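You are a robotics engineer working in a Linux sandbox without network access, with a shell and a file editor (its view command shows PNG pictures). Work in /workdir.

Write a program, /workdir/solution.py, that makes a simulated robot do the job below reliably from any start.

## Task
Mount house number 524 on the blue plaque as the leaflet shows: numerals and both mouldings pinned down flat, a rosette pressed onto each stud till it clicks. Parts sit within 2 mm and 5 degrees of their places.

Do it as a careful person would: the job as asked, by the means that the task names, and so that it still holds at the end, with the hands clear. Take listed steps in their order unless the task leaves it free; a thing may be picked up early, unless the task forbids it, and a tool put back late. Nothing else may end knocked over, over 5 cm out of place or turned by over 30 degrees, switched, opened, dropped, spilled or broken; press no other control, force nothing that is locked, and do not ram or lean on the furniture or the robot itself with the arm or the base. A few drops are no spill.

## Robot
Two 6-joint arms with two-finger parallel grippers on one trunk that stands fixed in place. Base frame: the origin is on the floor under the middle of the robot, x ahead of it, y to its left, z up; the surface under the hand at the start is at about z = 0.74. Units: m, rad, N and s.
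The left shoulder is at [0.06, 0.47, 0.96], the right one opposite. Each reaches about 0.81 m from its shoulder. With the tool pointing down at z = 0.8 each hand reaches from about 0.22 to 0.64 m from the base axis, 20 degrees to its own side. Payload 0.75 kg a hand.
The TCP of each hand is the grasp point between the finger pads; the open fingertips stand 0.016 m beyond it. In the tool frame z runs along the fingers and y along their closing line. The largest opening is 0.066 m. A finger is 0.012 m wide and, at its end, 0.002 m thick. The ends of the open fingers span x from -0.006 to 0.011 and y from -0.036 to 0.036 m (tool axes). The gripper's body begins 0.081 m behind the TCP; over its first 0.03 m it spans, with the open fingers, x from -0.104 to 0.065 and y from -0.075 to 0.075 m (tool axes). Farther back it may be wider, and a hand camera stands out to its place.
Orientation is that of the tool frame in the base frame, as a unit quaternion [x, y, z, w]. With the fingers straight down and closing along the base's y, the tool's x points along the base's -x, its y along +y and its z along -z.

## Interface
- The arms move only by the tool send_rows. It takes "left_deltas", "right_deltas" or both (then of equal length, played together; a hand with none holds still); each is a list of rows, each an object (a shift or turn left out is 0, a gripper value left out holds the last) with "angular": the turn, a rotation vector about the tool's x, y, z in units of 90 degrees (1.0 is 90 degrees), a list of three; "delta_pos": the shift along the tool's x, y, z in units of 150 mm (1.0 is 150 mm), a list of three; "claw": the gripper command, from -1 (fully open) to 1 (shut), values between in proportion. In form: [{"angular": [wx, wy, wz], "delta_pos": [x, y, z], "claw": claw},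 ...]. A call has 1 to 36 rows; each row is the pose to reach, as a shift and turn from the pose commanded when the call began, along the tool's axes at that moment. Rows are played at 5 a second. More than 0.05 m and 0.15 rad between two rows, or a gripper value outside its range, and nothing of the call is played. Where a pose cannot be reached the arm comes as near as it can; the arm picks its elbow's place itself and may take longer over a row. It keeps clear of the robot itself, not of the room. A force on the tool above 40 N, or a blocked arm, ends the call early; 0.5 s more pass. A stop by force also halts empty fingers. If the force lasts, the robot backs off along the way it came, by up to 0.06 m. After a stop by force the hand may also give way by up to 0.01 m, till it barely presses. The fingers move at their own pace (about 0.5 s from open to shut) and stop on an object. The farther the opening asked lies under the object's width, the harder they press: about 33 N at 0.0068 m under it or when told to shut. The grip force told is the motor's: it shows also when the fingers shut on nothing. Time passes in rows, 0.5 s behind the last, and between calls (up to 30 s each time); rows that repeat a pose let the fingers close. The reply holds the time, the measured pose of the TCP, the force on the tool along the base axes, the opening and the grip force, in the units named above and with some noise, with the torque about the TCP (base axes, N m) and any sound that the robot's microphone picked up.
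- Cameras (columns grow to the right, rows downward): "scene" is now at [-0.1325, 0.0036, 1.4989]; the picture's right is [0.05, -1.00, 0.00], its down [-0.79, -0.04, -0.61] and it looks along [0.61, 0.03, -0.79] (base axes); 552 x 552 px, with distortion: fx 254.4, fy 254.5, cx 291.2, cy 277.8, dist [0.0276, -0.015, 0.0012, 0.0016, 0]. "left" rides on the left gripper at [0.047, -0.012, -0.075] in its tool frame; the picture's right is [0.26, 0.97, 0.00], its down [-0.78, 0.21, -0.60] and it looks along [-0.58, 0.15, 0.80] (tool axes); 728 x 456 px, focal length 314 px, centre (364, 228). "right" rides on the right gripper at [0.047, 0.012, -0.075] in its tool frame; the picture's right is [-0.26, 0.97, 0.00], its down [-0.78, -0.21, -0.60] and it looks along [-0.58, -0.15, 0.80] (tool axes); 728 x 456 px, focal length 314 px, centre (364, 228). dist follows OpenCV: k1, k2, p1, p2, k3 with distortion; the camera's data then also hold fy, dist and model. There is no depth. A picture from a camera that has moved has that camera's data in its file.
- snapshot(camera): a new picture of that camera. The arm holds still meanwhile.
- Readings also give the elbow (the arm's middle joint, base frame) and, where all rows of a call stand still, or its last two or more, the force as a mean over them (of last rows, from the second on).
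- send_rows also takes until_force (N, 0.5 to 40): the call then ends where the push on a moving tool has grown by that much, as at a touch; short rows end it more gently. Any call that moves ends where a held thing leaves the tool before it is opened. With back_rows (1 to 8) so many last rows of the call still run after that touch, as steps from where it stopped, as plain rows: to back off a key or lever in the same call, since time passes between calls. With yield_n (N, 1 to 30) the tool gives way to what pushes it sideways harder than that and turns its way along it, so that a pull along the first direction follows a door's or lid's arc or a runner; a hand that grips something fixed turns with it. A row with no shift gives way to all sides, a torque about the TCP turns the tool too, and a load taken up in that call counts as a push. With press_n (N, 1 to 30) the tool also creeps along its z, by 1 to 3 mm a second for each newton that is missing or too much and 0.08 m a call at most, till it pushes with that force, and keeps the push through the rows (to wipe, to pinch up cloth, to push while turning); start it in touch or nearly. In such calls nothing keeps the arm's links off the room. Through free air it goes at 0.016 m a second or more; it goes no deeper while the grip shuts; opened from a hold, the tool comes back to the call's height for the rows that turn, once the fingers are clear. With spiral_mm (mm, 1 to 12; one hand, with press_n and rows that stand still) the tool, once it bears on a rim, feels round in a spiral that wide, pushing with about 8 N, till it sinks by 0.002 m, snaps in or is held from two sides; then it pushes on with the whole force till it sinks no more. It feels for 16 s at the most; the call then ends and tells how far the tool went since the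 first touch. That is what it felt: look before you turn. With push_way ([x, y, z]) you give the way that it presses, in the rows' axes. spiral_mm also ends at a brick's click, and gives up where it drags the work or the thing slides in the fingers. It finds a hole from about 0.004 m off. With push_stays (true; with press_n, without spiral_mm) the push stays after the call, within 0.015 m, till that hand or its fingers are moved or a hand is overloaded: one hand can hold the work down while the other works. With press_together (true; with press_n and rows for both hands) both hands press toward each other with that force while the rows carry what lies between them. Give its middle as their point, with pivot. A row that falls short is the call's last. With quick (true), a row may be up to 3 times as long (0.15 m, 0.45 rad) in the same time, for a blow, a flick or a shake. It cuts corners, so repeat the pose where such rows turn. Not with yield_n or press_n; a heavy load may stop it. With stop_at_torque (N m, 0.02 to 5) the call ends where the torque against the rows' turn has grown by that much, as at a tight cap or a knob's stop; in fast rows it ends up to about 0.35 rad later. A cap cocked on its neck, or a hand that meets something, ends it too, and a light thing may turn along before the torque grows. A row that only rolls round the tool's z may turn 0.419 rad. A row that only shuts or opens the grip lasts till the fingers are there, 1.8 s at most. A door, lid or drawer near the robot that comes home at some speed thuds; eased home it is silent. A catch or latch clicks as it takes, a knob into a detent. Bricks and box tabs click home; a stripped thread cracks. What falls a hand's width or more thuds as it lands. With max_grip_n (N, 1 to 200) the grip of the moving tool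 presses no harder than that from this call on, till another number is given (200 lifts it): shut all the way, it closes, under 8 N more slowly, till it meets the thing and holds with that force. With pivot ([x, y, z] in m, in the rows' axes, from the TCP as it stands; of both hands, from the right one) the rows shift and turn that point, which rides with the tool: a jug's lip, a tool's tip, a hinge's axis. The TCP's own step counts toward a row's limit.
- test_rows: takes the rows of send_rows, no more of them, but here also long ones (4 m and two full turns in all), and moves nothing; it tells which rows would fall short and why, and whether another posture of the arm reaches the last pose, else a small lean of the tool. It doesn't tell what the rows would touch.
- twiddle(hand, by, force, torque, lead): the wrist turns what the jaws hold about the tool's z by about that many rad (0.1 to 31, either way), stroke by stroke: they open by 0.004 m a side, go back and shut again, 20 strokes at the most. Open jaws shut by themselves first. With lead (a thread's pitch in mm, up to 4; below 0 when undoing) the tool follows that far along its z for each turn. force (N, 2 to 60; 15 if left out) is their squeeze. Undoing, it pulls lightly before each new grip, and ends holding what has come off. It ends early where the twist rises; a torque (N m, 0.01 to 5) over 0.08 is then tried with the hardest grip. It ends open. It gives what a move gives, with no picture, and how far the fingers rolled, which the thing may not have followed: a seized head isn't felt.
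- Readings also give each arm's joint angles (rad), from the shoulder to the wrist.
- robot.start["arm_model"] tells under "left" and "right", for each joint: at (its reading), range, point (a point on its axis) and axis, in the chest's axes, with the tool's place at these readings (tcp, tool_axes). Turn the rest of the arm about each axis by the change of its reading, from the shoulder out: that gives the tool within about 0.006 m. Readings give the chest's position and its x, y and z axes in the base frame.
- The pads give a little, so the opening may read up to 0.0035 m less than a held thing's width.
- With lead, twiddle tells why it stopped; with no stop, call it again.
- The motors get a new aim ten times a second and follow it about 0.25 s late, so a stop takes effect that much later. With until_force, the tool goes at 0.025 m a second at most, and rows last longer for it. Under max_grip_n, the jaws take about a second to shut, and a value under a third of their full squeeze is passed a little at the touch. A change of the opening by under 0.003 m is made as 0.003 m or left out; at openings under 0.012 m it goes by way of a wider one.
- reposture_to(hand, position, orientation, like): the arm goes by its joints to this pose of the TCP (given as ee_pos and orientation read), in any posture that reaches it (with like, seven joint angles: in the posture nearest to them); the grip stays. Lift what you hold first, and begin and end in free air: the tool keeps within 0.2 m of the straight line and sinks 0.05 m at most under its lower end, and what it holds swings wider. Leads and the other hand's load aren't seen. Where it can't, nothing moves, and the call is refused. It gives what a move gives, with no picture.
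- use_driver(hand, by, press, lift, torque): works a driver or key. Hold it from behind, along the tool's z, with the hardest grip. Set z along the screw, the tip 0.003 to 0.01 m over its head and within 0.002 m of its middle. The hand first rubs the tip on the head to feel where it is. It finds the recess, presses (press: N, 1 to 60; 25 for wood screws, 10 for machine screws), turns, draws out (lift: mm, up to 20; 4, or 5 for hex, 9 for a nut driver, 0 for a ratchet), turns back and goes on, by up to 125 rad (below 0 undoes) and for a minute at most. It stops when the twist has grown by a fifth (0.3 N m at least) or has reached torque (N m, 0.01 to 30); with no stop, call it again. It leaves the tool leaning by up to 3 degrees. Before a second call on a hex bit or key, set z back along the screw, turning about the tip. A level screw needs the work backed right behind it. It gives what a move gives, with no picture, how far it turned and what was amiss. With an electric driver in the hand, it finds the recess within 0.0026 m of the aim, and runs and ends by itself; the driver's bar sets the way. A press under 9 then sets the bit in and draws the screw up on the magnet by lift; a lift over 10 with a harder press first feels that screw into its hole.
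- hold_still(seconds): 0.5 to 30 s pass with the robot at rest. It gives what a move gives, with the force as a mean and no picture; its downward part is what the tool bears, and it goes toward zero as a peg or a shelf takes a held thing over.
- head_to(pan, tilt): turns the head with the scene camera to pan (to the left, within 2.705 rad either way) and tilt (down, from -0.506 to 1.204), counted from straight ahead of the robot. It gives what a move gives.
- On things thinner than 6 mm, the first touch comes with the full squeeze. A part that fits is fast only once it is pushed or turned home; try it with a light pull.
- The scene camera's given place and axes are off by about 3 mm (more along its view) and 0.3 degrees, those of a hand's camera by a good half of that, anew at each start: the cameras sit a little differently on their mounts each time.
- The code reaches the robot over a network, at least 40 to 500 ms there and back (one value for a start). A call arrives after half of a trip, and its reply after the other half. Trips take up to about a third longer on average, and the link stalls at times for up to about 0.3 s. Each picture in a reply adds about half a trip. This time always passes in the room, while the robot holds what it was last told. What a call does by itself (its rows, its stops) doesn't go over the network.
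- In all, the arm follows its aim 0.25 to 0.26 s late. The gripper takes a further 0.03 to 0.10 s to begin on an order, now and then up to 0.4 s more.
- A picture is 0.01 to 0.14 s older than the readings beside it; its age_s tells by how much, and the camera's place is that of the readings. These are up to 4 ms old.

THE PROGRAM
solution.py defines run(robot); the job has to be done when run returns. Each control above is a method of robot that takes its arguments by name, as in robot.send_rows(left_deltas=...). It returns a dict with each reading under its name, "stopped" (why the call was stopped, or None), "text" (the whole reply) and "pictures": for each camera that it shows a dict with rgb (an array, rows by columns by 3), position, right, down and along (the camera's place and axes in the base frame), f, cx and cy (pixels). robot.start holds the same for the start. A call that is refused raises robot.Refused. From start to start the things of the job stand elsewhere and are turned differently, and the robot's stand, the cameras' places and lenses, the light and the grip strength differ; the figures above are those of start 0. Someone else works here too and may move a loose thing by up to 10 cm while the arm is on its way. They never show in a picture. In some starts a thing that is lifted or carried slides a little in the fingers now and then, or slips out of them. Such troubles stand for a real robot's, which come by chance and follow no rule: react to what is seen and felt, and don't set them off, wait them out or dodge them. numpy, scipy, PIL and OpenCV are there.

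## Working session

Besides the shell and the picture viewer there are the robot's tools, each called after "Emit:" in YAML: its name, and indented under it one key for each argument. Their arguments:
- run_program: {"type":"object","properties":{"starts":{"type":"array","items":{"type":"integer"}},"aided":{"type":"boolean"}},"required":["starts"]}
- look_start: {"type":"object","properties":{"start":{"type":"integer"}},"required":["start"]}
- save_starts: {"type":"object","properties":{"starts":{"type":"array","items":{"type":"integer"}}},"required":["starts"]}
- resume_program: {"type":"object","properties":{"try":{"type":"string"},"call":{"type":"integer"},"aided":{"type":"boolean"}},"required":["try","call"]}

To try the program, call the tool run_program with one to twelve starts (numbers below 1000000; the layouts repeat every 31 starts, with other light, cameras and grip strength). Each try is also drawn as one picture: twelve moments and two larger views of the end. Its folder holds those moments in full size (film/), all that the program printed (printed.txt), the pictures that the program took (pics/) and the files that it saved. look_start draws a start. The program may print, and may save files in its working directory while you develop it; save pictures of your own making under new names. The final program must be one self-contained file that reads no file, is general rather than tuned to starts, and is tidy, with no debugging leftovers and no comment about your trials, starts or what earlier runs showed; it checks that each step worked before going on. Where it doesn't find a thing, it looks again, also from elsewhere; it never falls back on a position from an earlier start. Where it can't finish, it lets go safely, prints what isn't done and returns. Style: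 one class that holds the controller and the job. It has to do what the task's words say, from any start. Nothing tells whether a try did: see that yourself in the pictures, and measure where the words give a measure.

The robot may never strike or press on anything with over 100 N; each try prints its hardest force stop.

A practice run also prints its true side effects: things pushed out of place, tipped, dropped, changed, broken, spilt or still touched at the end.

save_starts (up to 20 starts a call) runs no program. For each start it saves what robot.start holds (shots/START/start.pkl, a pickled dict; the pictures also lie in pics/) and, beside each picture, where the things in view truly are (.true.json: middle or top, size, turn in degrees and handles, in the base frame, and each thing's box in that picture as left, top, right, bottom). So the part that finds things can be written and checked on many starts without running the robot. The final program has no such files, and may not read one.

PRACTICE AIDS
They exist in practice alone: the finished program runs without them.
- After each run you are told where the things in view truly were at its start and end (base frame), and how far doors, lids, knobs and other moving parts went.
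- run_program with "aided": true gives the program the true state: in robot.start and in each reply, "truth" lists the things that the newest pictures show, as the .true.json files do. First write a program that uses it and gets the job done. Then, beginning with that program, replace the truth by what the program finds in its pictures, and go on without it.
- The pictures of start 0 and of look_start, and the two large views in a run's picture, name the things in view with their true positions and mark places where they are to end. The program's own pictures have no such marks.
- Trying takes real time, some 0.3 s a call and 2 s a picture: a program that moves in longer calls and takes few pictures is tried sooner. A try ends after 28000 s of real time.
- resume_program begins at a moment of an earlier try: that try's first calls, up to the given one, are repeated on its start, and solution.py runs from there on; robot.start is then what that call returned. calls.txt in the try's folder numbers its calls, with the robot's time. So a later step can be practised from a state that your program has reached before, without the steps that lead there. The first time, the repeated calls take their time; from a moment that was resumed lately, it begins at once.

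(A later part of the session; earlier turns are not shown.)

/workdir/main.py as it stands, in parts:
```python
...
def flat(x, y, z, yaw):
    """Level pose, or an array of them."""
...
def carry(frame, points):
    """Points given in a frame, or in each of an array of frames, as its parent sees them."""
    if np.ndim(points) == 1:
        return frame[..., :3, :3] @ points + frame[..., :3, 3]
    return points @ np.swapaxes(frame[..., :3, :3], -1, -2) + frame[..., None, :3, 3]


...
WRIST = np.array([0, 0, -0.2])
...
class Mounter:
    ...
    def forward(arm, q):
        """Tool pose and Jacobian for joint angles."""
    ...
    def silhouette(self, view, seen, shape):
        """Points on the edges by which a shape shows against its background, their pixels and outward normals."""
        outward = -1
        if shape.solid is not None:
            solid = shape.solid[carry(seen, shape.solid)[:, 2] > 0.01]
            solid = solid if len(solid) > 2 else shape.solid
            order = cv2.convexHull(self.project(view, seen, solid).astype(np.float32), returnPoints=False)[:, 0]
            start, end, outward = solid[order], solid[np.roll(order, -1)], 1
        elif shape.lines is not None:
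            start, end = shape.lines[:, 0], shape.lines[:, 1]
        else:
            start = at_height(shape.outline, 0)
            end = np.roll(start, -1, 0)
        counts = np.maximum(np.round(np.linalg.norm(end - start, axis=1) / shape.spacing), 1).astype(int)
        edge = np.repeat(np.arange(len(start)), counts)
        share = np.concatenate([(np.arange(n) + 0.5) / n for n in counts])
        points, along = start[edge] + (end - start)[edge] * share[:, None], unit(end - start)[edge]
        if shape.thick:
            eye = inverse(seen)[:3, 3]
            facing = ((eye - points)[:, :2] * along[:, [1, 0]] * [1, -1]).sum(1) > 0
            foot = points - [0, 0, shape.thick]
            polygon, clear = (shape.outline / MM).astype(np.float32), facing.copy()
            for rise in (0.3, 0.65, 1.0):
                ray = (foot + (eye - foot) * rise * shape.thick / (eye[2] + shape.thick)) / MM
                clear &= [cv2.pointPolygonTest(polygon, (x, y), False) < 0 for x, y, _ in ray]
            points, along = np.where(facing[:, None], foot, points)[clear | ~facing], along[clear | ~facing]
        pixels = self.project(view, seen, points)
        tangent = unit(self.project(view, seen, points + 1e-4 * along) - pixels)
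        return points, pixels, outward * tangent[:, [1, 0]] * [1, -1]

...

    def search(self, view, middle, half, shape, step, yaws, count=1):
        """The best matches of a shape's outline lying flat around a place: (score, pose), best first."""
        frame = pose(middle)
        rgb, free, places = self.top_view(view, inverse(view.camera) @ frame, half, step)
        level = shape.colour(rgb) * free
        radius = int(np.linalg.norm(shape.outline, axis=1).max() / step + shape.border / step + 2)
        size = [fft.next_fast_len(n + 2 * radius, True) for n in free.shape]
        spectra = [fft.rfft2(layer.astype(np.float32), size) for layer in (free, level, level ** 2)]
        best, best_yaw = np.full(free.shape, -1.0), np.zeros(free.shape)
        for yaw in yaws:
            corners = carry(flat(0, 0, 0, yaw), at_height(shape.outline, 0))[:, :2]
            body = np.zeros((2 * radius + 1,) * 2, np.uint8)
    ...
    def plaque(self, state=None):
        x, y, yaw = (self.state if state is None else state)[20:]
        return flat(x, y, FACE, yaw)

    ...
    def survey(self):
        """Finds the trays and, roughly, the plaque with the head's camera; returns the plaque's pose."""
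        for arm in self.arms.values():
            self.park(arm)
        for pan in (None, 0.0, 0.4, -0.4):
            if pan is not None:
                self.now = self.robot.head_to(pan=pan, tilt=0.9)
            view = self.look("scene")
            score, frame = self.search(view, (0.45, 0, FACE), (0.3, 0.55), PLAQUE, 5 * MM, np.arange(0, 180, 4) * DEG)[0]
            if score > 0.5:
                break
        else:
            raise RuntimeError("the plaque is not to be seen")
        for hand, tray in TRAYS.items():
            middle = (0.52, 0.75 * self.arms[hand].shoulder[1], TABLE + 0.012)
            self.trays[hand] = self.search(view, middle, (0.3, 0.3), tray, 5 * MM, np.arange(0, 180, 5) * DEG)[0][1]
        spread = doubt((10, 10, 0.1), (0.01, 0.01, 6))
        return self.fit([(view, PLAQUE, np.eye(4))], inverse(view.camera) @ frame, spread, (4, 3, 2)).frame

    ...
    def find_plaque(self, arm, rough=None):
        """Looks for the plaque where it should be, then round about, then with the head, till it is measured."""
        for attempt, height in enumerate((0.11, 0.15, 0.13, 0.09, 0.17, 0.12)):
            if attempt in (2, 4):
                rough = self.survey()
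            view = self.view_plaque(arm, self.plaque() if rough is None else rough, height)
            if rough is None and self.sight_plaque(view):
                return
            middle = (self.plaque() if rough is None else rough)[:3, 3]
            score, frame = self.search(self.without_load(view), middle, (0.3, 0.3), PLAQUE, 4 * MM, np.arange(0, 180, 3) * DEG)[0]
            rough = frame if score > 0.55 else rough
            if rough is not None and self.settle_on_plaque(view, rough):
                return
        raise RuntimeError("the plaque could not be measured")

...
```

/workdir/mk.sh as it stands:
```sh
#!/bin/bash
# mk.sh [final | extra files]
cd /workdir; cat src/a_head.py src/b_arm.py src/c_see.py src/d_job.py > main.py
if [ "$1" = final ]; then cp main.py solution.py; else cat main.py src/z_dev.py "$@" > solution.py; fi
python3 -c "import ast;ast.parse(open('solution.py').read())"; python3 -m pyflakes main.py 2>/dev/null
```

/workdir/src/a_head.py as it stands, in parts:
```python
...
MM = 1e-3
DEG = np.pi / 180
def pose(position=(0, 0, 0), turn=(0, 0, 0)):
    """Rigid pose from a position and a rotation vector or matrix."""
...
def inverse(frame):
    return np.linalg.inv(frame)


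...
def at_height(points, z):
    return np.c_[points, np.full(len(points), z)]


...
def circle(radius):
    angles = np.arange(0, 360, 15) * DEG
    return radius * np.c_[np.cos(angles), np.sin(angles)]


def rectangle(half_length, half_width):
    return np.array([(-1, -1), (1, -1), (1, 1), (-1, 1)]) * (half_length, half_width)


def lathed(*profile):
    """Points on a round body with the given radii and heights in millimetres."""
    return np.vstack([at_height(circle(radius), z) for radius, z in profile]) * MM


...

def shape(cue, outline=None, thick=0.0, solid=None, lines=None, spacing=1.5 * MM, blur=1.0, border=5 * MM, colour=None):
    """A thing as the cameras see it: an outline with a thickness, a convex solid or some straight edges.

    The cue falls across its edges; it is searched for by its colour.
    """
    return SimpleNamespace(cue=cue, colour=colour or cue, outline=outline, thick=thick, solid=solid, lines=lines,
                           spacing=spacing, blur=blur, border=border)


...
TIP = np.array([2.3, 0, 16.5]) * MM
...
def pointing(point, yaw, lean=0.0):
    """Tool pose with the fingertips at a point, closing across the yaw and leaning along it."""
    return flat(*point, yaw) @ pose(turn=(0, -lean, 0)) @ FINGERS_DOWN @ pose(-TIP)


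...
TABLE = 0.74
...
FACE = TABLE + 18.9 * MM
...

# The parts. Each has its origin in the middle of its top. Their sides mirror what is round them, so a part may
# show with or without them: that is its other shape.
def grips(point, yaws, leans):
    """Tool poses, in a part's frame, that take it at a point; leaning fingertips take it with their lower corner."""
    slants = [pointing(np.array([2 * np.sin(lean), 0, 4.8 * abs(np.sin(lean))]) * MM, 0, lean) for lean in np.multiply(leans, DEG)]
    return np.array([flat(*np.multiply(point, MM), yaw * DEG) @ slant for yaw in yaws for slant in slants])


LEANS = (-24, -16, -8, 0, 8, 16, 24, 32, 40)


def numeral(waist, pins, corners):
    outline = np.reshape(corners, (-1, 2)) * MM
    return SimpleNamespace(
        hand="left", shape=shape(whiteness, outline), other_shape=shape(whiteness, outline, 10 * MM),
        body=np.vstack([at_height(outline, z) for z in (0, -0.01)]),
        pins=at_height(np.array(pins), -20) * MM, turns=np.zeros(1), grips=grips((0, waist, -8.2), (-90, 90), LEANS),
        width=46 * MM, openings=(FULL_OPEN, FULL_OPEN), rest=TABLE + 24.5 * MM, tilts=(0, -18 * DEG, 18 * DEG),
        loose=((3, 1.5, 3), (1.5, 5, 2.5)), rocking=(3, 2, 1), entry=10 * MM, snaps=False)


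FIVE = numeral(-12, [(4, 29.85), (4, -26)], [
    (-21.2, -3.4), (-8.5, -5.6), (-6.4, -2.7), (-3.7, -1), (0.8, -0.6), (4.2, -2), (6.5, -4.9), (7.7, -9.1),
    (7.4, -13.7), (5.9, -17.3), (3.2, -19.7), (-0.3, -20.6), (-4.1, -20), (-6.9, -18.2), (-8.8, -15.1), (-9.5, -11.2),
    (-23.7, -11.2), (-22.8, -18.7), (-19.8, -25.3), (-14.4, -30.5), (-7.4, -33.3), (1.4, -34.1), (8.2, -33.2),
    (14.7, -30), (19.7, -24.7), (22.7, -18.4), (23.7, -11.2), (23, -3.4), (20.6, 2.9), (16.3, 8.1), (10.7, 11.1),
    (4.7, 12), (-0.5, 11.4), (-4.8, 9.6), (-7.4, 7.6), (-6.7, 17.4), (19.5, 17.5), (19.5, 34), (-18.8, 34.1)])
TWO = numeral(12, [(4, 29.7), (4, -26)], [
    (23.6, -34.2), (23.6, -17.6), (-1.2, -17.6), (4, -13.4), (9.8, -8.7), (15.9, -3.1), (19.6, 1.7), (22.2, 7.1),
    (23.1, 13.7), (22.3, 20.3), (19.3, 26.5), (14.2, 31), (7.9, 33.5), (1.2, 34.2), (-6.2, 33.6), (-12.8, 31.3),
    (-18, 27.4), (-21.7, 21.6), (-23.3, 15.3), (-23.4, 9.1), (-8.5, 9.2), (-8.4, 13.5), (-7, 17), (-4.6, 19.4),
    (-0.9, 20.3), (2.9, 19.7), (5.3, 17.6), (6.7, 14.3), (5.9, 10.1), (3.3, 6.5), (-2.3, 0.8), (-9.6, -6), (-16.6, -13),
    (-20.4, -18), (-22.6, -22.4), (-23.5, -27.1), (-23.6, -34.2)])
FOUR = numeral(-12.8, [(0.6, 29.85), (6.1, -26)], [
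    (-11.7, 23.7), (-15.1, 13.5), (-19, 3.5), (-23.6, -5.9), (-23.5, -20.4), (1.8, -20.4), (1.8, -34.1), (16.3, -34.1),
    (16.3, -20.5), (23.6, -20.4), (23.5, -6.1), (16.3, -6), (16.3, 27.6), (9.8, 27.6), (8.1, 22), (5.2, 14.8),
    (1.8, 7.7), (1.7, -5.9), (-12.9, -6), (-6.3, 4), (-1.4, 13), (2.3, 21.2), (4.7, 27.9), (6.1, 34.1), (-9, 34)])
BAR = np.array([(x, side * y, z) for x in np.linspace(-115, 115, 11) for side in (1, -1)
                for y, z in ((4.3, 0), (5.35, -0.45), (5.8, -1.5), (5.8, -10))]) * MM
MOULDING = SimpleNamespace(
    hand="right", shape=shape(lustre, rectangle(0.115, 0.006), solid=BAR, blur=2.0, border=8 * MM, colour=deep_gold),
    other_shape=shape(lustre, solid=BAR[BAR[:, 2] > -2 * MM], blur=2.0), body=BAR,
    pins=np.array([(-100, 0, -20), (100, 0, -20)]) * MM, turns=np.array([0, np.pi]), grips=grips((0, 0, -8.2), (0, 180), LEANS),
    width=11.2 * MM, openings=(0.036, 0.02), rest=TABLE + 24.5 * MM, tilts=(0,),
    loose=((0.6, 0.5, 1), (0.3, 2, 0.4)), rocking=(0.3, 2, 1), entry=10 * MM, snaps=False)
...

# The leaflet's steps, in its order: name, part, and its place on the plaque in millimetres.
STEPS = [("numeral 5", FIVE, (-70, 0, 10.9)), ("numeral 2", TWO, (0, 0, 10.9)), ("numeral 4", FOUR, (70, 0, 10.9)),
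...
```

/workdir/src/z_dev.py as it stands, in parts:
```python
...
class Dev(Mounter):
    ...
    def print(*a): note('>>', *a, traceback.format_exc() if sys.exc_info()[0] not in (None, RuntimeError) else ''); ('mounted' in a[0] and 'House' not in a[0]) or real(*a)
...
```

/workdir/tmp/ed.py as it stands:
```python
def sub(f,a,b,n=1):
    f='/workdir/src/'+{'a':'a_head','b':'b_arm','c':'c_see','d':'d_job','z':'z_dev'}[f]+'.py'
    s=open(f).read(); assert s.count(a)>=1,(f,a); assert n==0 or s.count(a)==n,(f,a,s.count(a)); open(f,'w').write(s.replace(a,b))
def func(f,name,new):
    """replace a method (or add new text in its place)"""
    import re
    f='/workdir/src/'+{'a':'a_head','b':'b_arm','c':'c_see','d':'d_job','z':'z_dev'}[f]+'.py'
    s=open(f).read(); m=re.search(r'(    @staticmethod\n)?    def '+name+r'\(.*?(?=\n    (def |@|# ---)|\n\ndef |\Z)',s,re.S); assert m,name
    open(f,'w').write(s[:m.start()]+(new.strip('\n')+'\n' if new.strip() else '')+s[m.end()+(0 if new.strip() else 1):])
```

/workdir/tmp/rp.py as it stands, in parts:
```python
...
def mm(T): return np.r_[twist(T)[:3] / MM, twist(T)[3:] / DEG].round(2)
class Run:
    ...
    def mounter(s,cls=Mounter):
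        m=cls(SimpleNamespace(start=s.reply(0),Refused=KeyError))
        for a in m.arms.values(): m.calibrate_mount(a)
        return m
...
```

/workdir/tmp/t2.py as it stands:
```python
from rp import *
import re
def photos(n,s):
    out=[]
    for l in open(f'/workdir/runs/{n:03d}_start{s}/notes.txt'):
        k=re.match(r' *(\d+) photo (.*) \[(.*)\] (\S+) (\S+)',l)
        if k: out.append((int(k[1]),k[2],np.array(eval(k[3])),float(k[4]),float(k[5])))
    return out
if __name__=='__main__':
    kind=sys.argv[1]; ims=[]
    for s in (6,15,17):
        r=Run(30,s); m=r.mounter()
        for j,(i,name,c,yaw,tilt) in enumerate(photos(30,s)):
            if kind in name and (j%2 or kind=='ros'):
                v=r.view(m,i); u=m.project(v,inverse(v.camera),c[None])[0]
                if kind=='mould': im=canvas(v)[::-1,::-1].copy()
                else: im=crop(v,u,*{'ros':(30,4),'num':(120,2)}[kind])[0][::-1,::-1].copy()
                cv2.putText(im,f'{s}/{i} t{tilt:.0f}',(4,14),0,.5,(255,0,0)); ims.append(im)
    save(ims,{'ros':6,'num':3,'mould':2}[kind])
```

View /workdir/tmp/m1.png

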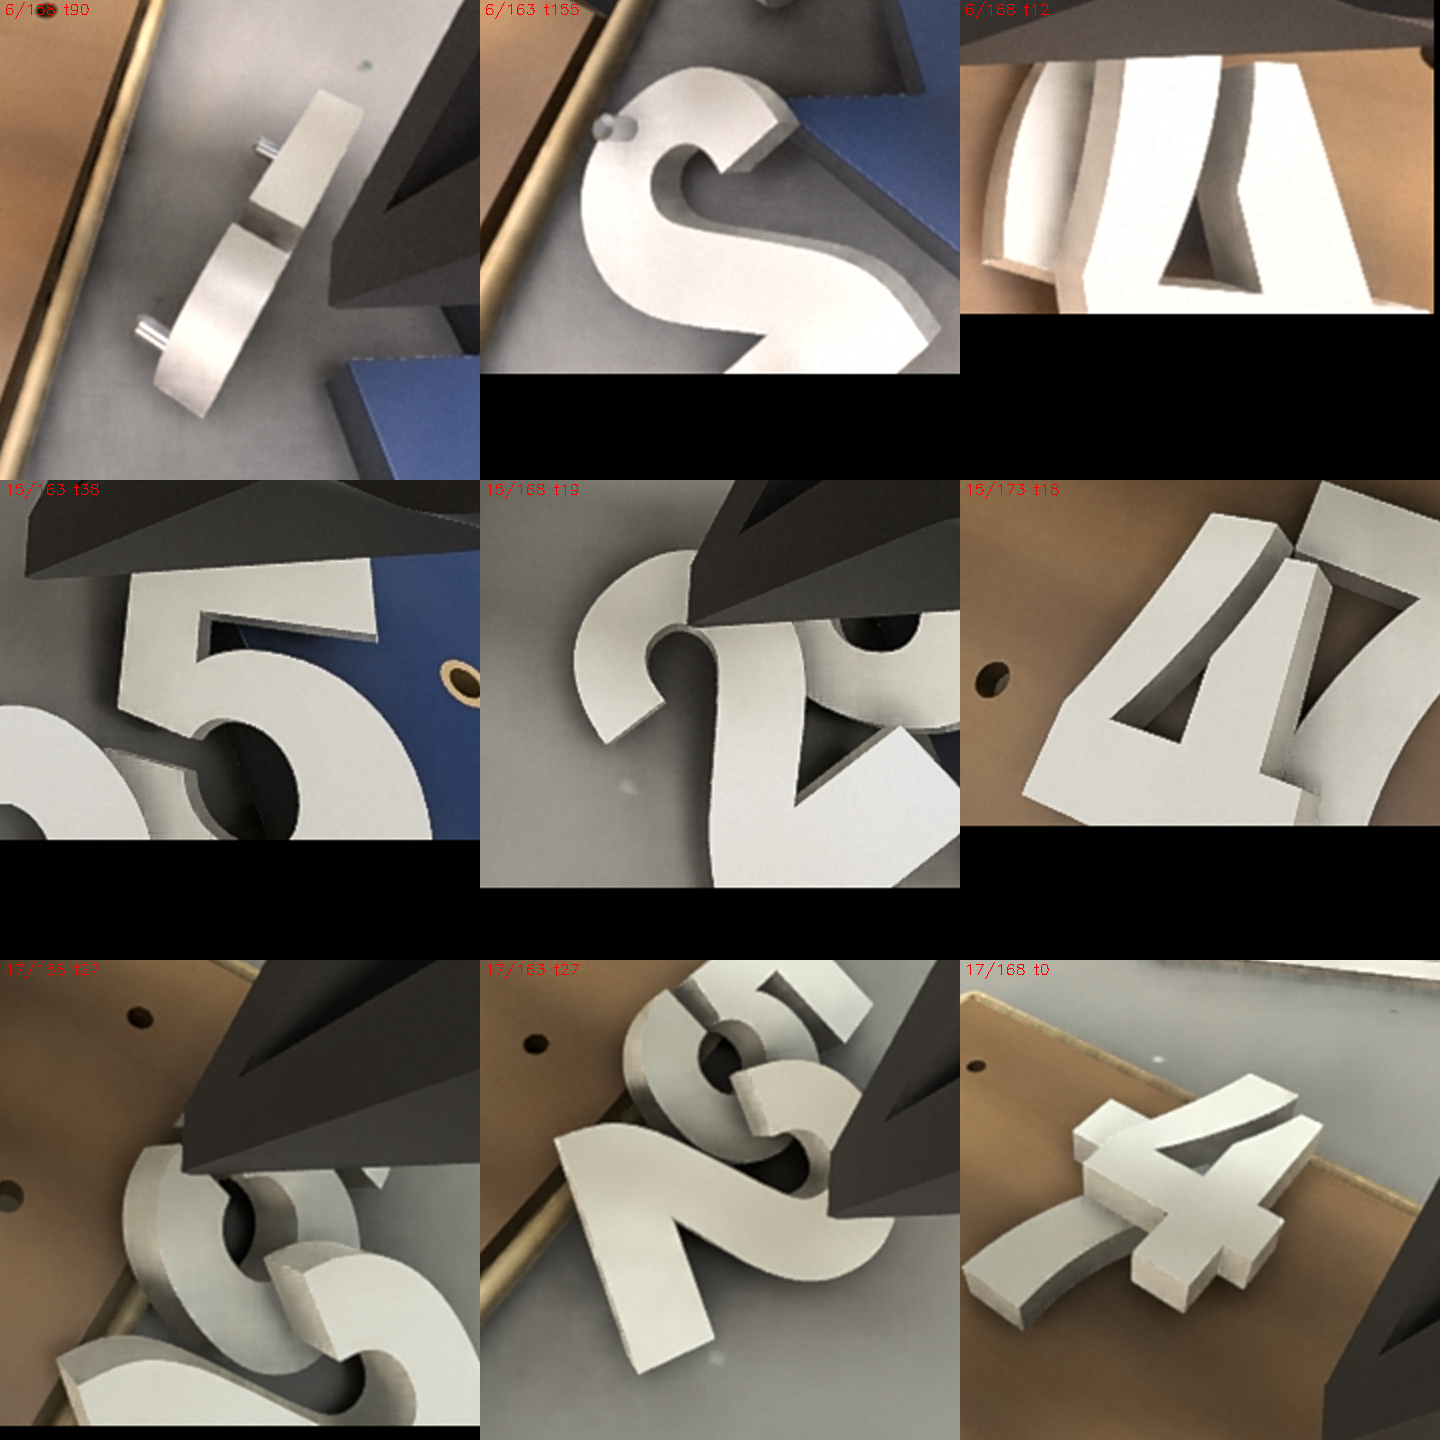

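View /workdir/tmp/m2.png

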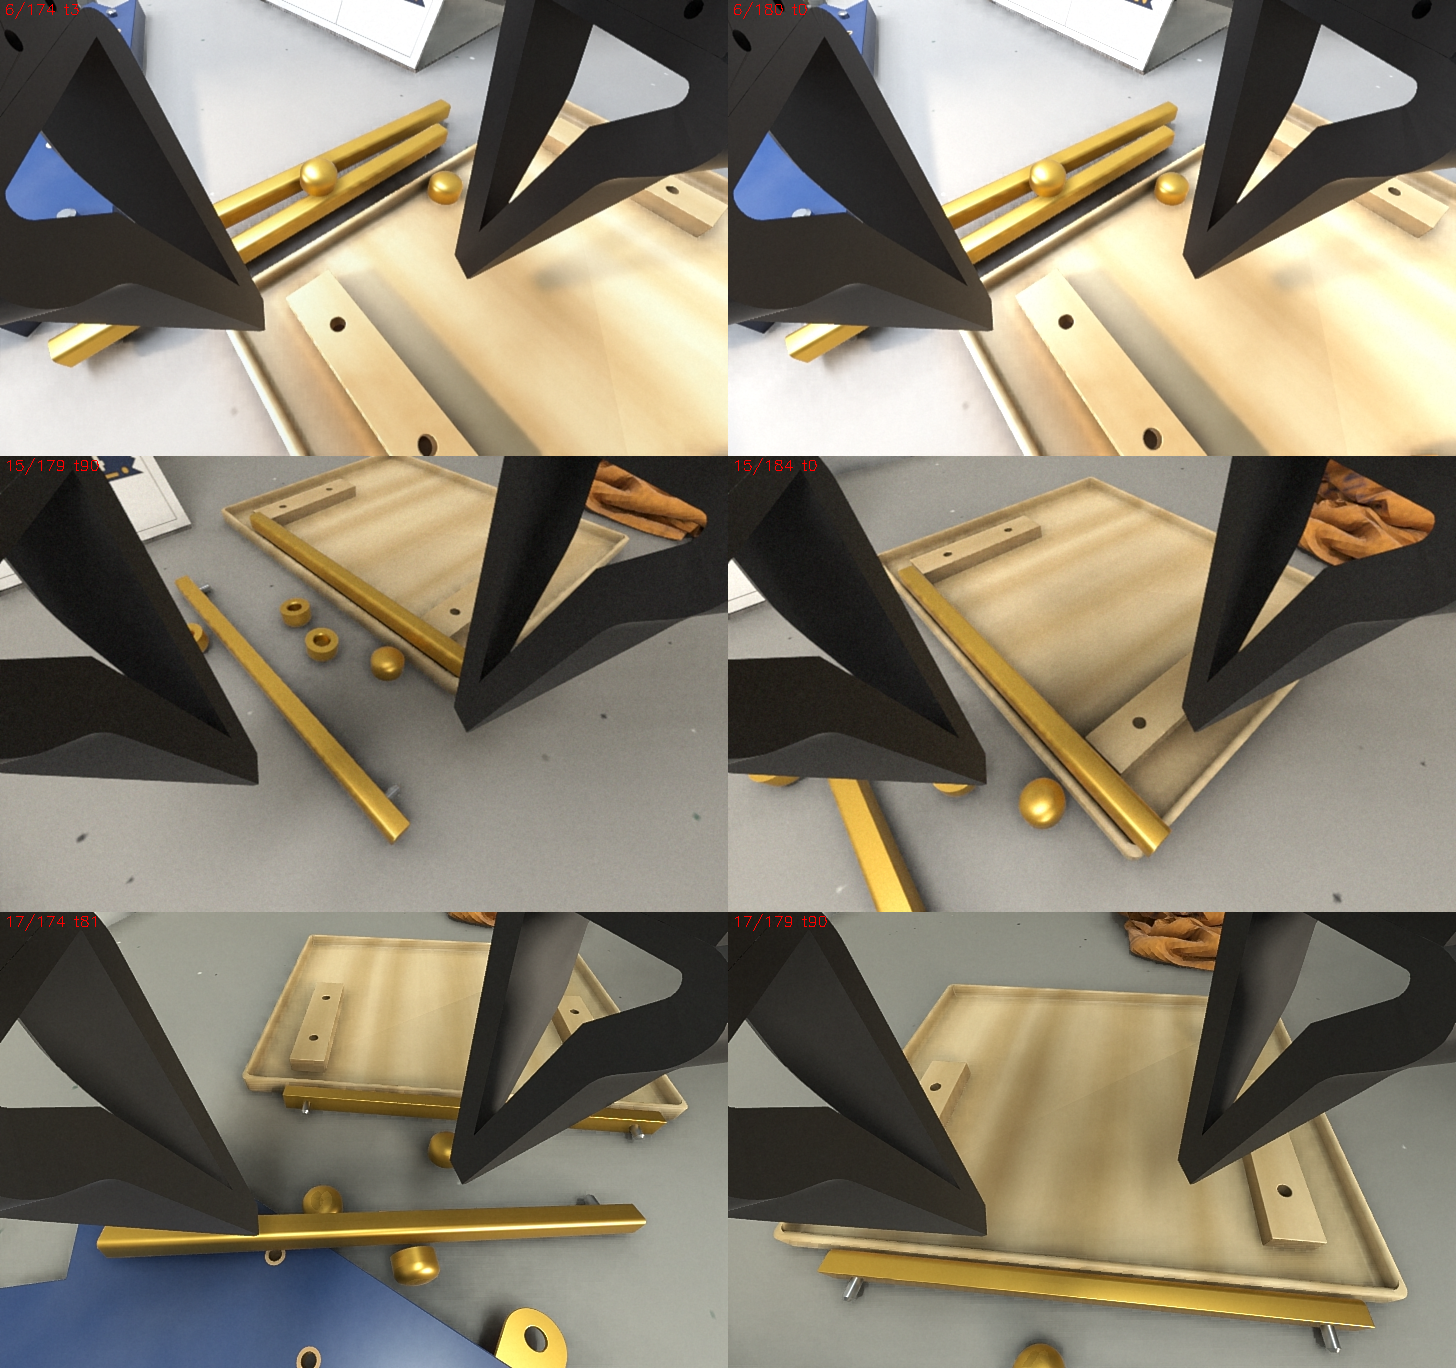

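View /workdir/tmp/m.png

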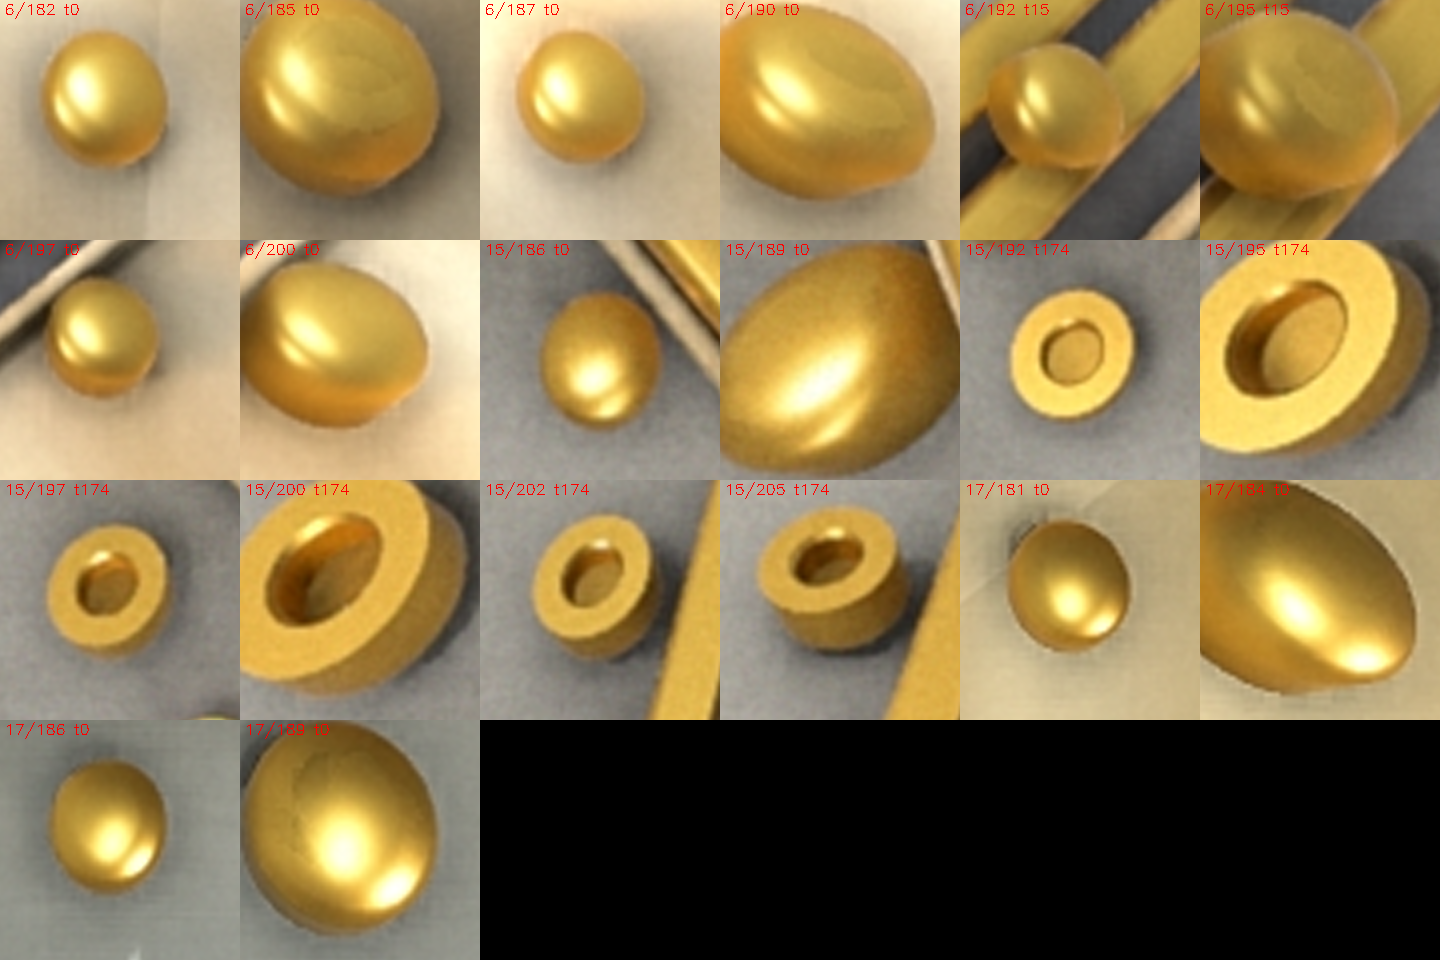

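```bash
cd /workdir; cp -r src src_029
cd tmp; cat > t3.py <<'E'
from rp import *
r=Run(30,6); m=r.mounter()
def rough_joints(arm, tools):
    wrist = carry(tools, WRIST) - arm.shoulder
    reach, azimuth = np.linalg.norm(wrist, axis=-1), np.arctan2(wrist[..., 1], wrist[..., 0])
    rise, fold = np.arcsin(wrist[..., 2] / reach), np.arccos(np.minimum(reach / 0.606, 1))
    forearm = flat(0, 0, 0, azimuth)[..., :3, :3] @ Rotation.from_rotvec((fold - rise)[..., None] * (0, 1, 0)).as_matrix()
    turn = np.swapaxes(forearm, -1, -2) @ tools[..., :3, :3]
    return np.stack([azimuth, 1.373 - rise - fold, 2 * fold + 0.198, np.arctan2(turn[..., 1, 2], -turn[..., 2, 2]),
                     np.arccos(turn[..., 0, 2]), np.arctan2(turn[..., 0, 1], -turn[..., 0, 0])], -1)
rng=np.random.default_rng(0)
for h,a in m.arms.items():
    print(h,a.axes.round(2).tolist(),a.at, a.limits.tolist())
    for _ in range(4):
        q=np.array([rng.uniform(-1,1),rng.uniform(0,1),rng.uniform(.5,2),rng.uniform(-2,2),rng.uniform(.3,2),rng.uniform(-2,2)])
        print(q.round(3),rough_joints(a,m.forward(a,q)[0]).round(3))
import scipy; print(scipy.__version__, cv2.__version__)
E
python3 t3.py
```

```text
left [[0.0, 0.0, -1.0], [0.8, 0.6, 0.0], [0.8, 0.6, 0.0], [-0.6, 0.8, 0.03], [0.8, 0.6, -0.0], [0.01, -0.01, 1.0]] [0.93113 0.40125 1.20114 0.0007  1.55631 0.92572] [[-3.05433, 3.05433], [-1.81514, 1.22173], [0.03491, 3.10669], [-3.05433, 3.05433], [-1.8326, 2.19911], [-3.05433, 3.05433]]
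[ 0.274  0.27   0.561 -1.934  1.683  1.651] [-0.275  0.265  0.567  1.935  1.683 -1.652]
[ 0.213  0.729  1.315  1.74   1.687 -1.989] [-0.213  0.722  1.318 -1.742  1.687  1.982]
[ 0.715  0.034  1.594 -1.297  1.767  0.166] [-0.715  0.023  1.597  1.299  1.769 -0.159]
[-0.401  0.423  0.542 -1.503  1.44   0.589] [ 0.4    0.417  0.549  1.504  1.44  -0.59 ]
right [[0.0, 0.0, 1.0], [-0.57, 0.82, 0.0], [-0.57, 0.82, 0.0], [0.82, 0.57, 0.03], [-0.57, 0.82, -0.0], [-0.01, -0.01, -1.0]] [ 0.60127  0.08901  1.45072 -0.00087  1.61775  0.5976 ] [[-3.05433, 3.05433], [-1.81514, 1.22173], [0.03491, 3.10669], [-3.05433, 3.05433], [-1.8326, 2.19911], [-3.05433, 3.05433]]
[0.231 0.384 1.996 1.923 1.465 0.602] [0.23  0.369 1.999 1.921 1.461 0.614]
[ 0.377  0.389  0.703  0.886  1.193 -0.759] [ 0.376  0.382  0.709  0.887  1.193 -0.758]
[-0.028  0.889  1.901 -0.569  1.272 -0.713] [-0.028  0.876  1.903 -0.567  1.281 -0.718]
[0.189 0.338 1.087 1.561 0.686 0.493] [0.188 0.33  1.092 1.556 0.686 0.5  ]
1.16.1 4.12.0
```

```bash
cd /workdir/tmp; cat > e1.py <<'E'
from ed import *
s=open('/workdir/src/a_head.py').read()
a=s.index('# The parts. Each has'); b=s.index('FIVE = numeral(')
s=s[:a]+'''# The parts. Each has its origin in the middle of its top. Their sides mirror what is round them, so a part may
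# show with or without them: that is its other shape. Marks on its underside tell how a fallen part lies.
THICK = 10 * MM
LEANS = np.array([-24, -16, -8, 0, 8, 16, 24, 32, 40]) * DEG


def grips(width, middle, depth, yaws, side=(0, 0, 0), leans=LEANS):
    """Tool poses in a part's frame, each with the part's width, that close on it from one side.

    The fingertips go so deep beyond a middle; leaning ones do so with their lower corner.
    """
    slants = [pointing(np.array([2 * np.sin(lean), 0, 4.8 * abs(np.sin(lean)) - depth]) * MM, 0, lean) for lean in leans]
    return [(flat(*np.multiply(middle, MM), yaw * DEG) @ pose(turn=np.multiply(side, DEG)) @ slant, width * MM)
            for yaw in yaws for slant in slants]


def make_part(usual_grips, other_grips, **traits):
    tools, widths = (np.array(column) for column in zip(*usual_grips, *other_grips))
    return SimpleNamespace(grips=tools, widths=widths, usual=np.arange(len(tools)) < len(usual_grips),
                           from_above=tools[:, 2, 2] < -0.7, **traits)


def numeral(waists, pins, corners):
    """A numeral from the widths and middles of two places to grip it, its pins and its outline."""
    outline = np.reshape(corners, (-1, 2)) * MM
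    across = [grips(width, (x, y, -5), 3.2, (-90, 90), (0, side, 0)) for side in (0, 180) for width, x, y in waists]
    by_faces = [grips(9.6, (0, waists[0][2], -5), -13, (-90, 90), (side, 0, 0)) for side in (-90, 90)]
    return make_part(
        across[0], sum(across[1:] + by_faces, []), hand="left", margins=(20 * MM, 20 * MM),
        shape=shape(whiteness, outline), other_shape=shape(whiteness, outline, THICK), marks=[],
        body=np.vstack([at_height(outline, z) for z in (0, -THICK)]), pins=at_height(np.array(pins), -20) * MM,
        turns=np.zeros(1), rest=TABLE + 24.5 * MM, attitudes=None,
        loose=((3, 1.5, 3), (1.5, 5, 2.5)), rocking=(3, 2, 1), entry=10 * MM, snaps=False)


'''+s[b:]
s=s.replace('FIVE = numeral(-12, [','FIVE = numeral([(46, 0, -12), (38.5, 0, 26)], [').replace('TWO = numeral(12, [','TWO = numeral([(46, 0, 12), (46, 0, -26)], [').replace('FOUR = numeral(-12.8, [','FOUR = numeral([(46, 0, -12.8), (30, 0.9, 21)], [')
a=s.index('MOULDING = SimpleNamespace('); b=s.index("# The leaflet's steps")
s=s[:a]+'''MOULDING = make_part(
    grips(11.2, (0, 0, -5), 3.2, (0, 180)),
    sum((grips(9.6 if side % 180 else 11.2, (x, 0, -5), 3.2, (0, 180), (side, 0, 0))
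         for side in (0, 90, 180, 270) for x in (-40, 0, 40) if side or x), []),
    hand="right", margins=(25 * MM, 9 * MM),
    shape=shape(lustre, rectangle(0.115, 0.006), solid=BAR, blur=2.0, border=8 * MM, colour=deep_gold),
    other_shape=shape(lustre, solid=BAR[BAR[:, 2] > -2 * MM], blur=2.0),
    marks=[shape(oddness, solid=lathed((2, -10), (2, -20)) + (x, 0, 0), spacing=1 * MM) for x in (-0.1, 0.1)],
    body=BAR, pins=np.array([(-100, 0, -20), (100, 0, -20)]) * MM, turns=np.array([0, np.pi]), rest=TABLE + 24.5 * MM,
    attitudes=[(roll, 0, 0) for roll in (0, 90, 180, 270)],
    loose=((0.6, 0.5, 1), (0.3, 2, 0.4)), rocking=(0.3, 2, 1), entry=10 * MM, snaps=False)
CAP = lathed((9.9, -12), (9.9, -3.4), (8, -1.06), (4, -0.4), (0.1, 0))
ROSETTE = make_part(
    grips(19, (0, 0, -7), 4, range(0, 360, 30), leans=LEANS[3:]),
    sum((grips(19, (0, 0, -7), 4, range(0, 360, 30), (0, side, 0), LEANS[3:]) for side in (90, 180, 270)), []),
    hand="right", margins=(25 * MM, 15 * MM),
    shape=shape(goldness, circle(0.0105), solid=CAP, spacing=1 * MM, blur=1.5, colour=deep_gold), other_shape=None,
    marks=[shape(darkness, solid=lathed((4.9, -12)), spacing=1 * MM)],
    body=CAP, pins=np.array([(0, 0, -12)]) * MM, turns=np.arange(0, 360, 30) * DEG, rest=TABLE + 16 * MM,
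    attitudes=[(0, 0, 0), (180, 0, 0)] + list(at_height(circle(90)[::2], 0)),
    loose=((2, 0.7, 2), (0.5, 3, 0.5)), rocking=(0.5, 0.5, 1), entry=5.5 * MM, snaps=True)

'''+s[b:]
s=s.replace('''def shape(cue,''','''def oddness(rgb):
    """How much the colours along lines differ from the colour at each line's outer end."""
    return np.linalg.norm(np.log((rgb + 12) / (rgb[:, -1:] + 12)), axis=-1)


def shape(cue,''')
open('/workdir/src/a_head.py','w').write(s)

sub('c','''        outward = -1
        if shape.solid''','''        eye, outward, inward = inverse(seen)[:3, 3], -1, -shape.thick
        if shape.solid''')
sub('c','''            start = at_height(shape.outline, 0)
            end = np.roll(start, -1, 0)
''','''            start = at_height(shape.outline, 0)
            if eye[2] < -THICK:
                start, outward, inward = at_height(shape.outline, -THICK), 1, shape.thick
            end = np.roll(start, -1, 0)
''')
sub('c','''            eye = inverse(seen)[:3, 3]
            facing''','''            facing''')
sub('c','foot = points - [0, 0, shape.thick]','foot = points + [0, 0, inward]')
sub('c','rise * shape.thick / (eye[2] + shape.thick)) / MM','rise * inward / (foot[0, 2] - eye[2])) / MM')
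sub('c','''    def search(self, view, middle, half, shape, step, yaws, count=1):
        """The best matches of a shape's outline lying flat around a place: (score, pose), best first."""
        frame = pose(middle)
''','''    def search(self, view, frame, half, shape, step, yaws, count=1):
        """The best matches of a shape's outline in the plane z = 0 of a frame: (score, pose), best first."""
''')
sub('c','self.search(view, (0.45, 0, FACE),','self.search(view, pose((0.45, 0, FACE)),')
sub('c','middle = (0.52, 0.75 * self.arms[hand].shoulder[1], TABLE + 0.012)','middle = pose((0.52, 0.75 * self.arms[hand].shoulder[1], TABLE + 0.012))')
sub('c','middle = (self.plaque() if rough is None else rough)[:3, 3]','middle = pose((self.plaque() if rough is None else rough)[:3, 3])')
E
python3 e1.py; cd ..; ./mk.sh; cd tmp; cat > t4.py <<'E'
from rp import *
from t2 import photos
r=Run(30,6); m=r.mounter()
print([ (len(p.grips),p.usual.sum(),p.from_above.sum()) for p in (FIVE,MOULDING,ROSETTE)])
for k in (0,18,36,54,72,81,90,99): print(k,mm(FIVE.grips[k+3]@pose(TIP)), FIVE.grips[k+3][:3,2].round(2),FIVE.grips[k+3][:3,1].round(2))
E
python3 t4.py
```

```text
[(108, 18, 36), (216, 18, 54), (288, 72, 72)]
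0 [  0.   -12.    -8.2  127.28 127.28   0.  ] [ 0.  0. -1.] [1. 0. 0.]
18 [  0.    26.    -8.2  127.28 127.28   0.  ] [ 0.  0. -1.] [1. 0. 0.]
36 [ -0.  -12.   -1.8  -0.   -0.  -90. ] [-0.  0.  1.] [1. 0. 0.]
54 [ -0.   26.   -1.8  -0.   -0.  -90. ] [-0.  0.  1.] [1. 0. 0.]
72 [ 13.   -12.    -5.   -69.28 -69.28  69.28] [-1. -0. -0.] [ 0.  0. -1.]
81 [-13.   -12.    -5.   -69.28  69.28 -69.28] [ 1. -0. -0.] [-0.  0. -1.]
90 [-13.   -12.    -5.    69.28  69.28  69.28] [ 1.  0. -0.] [0. 0. 1.]
99 [ 13.   -12.    -5.    69.28 -69.28 -69.28] [-1.  0. -0.] [-0.  0.  1.]
```

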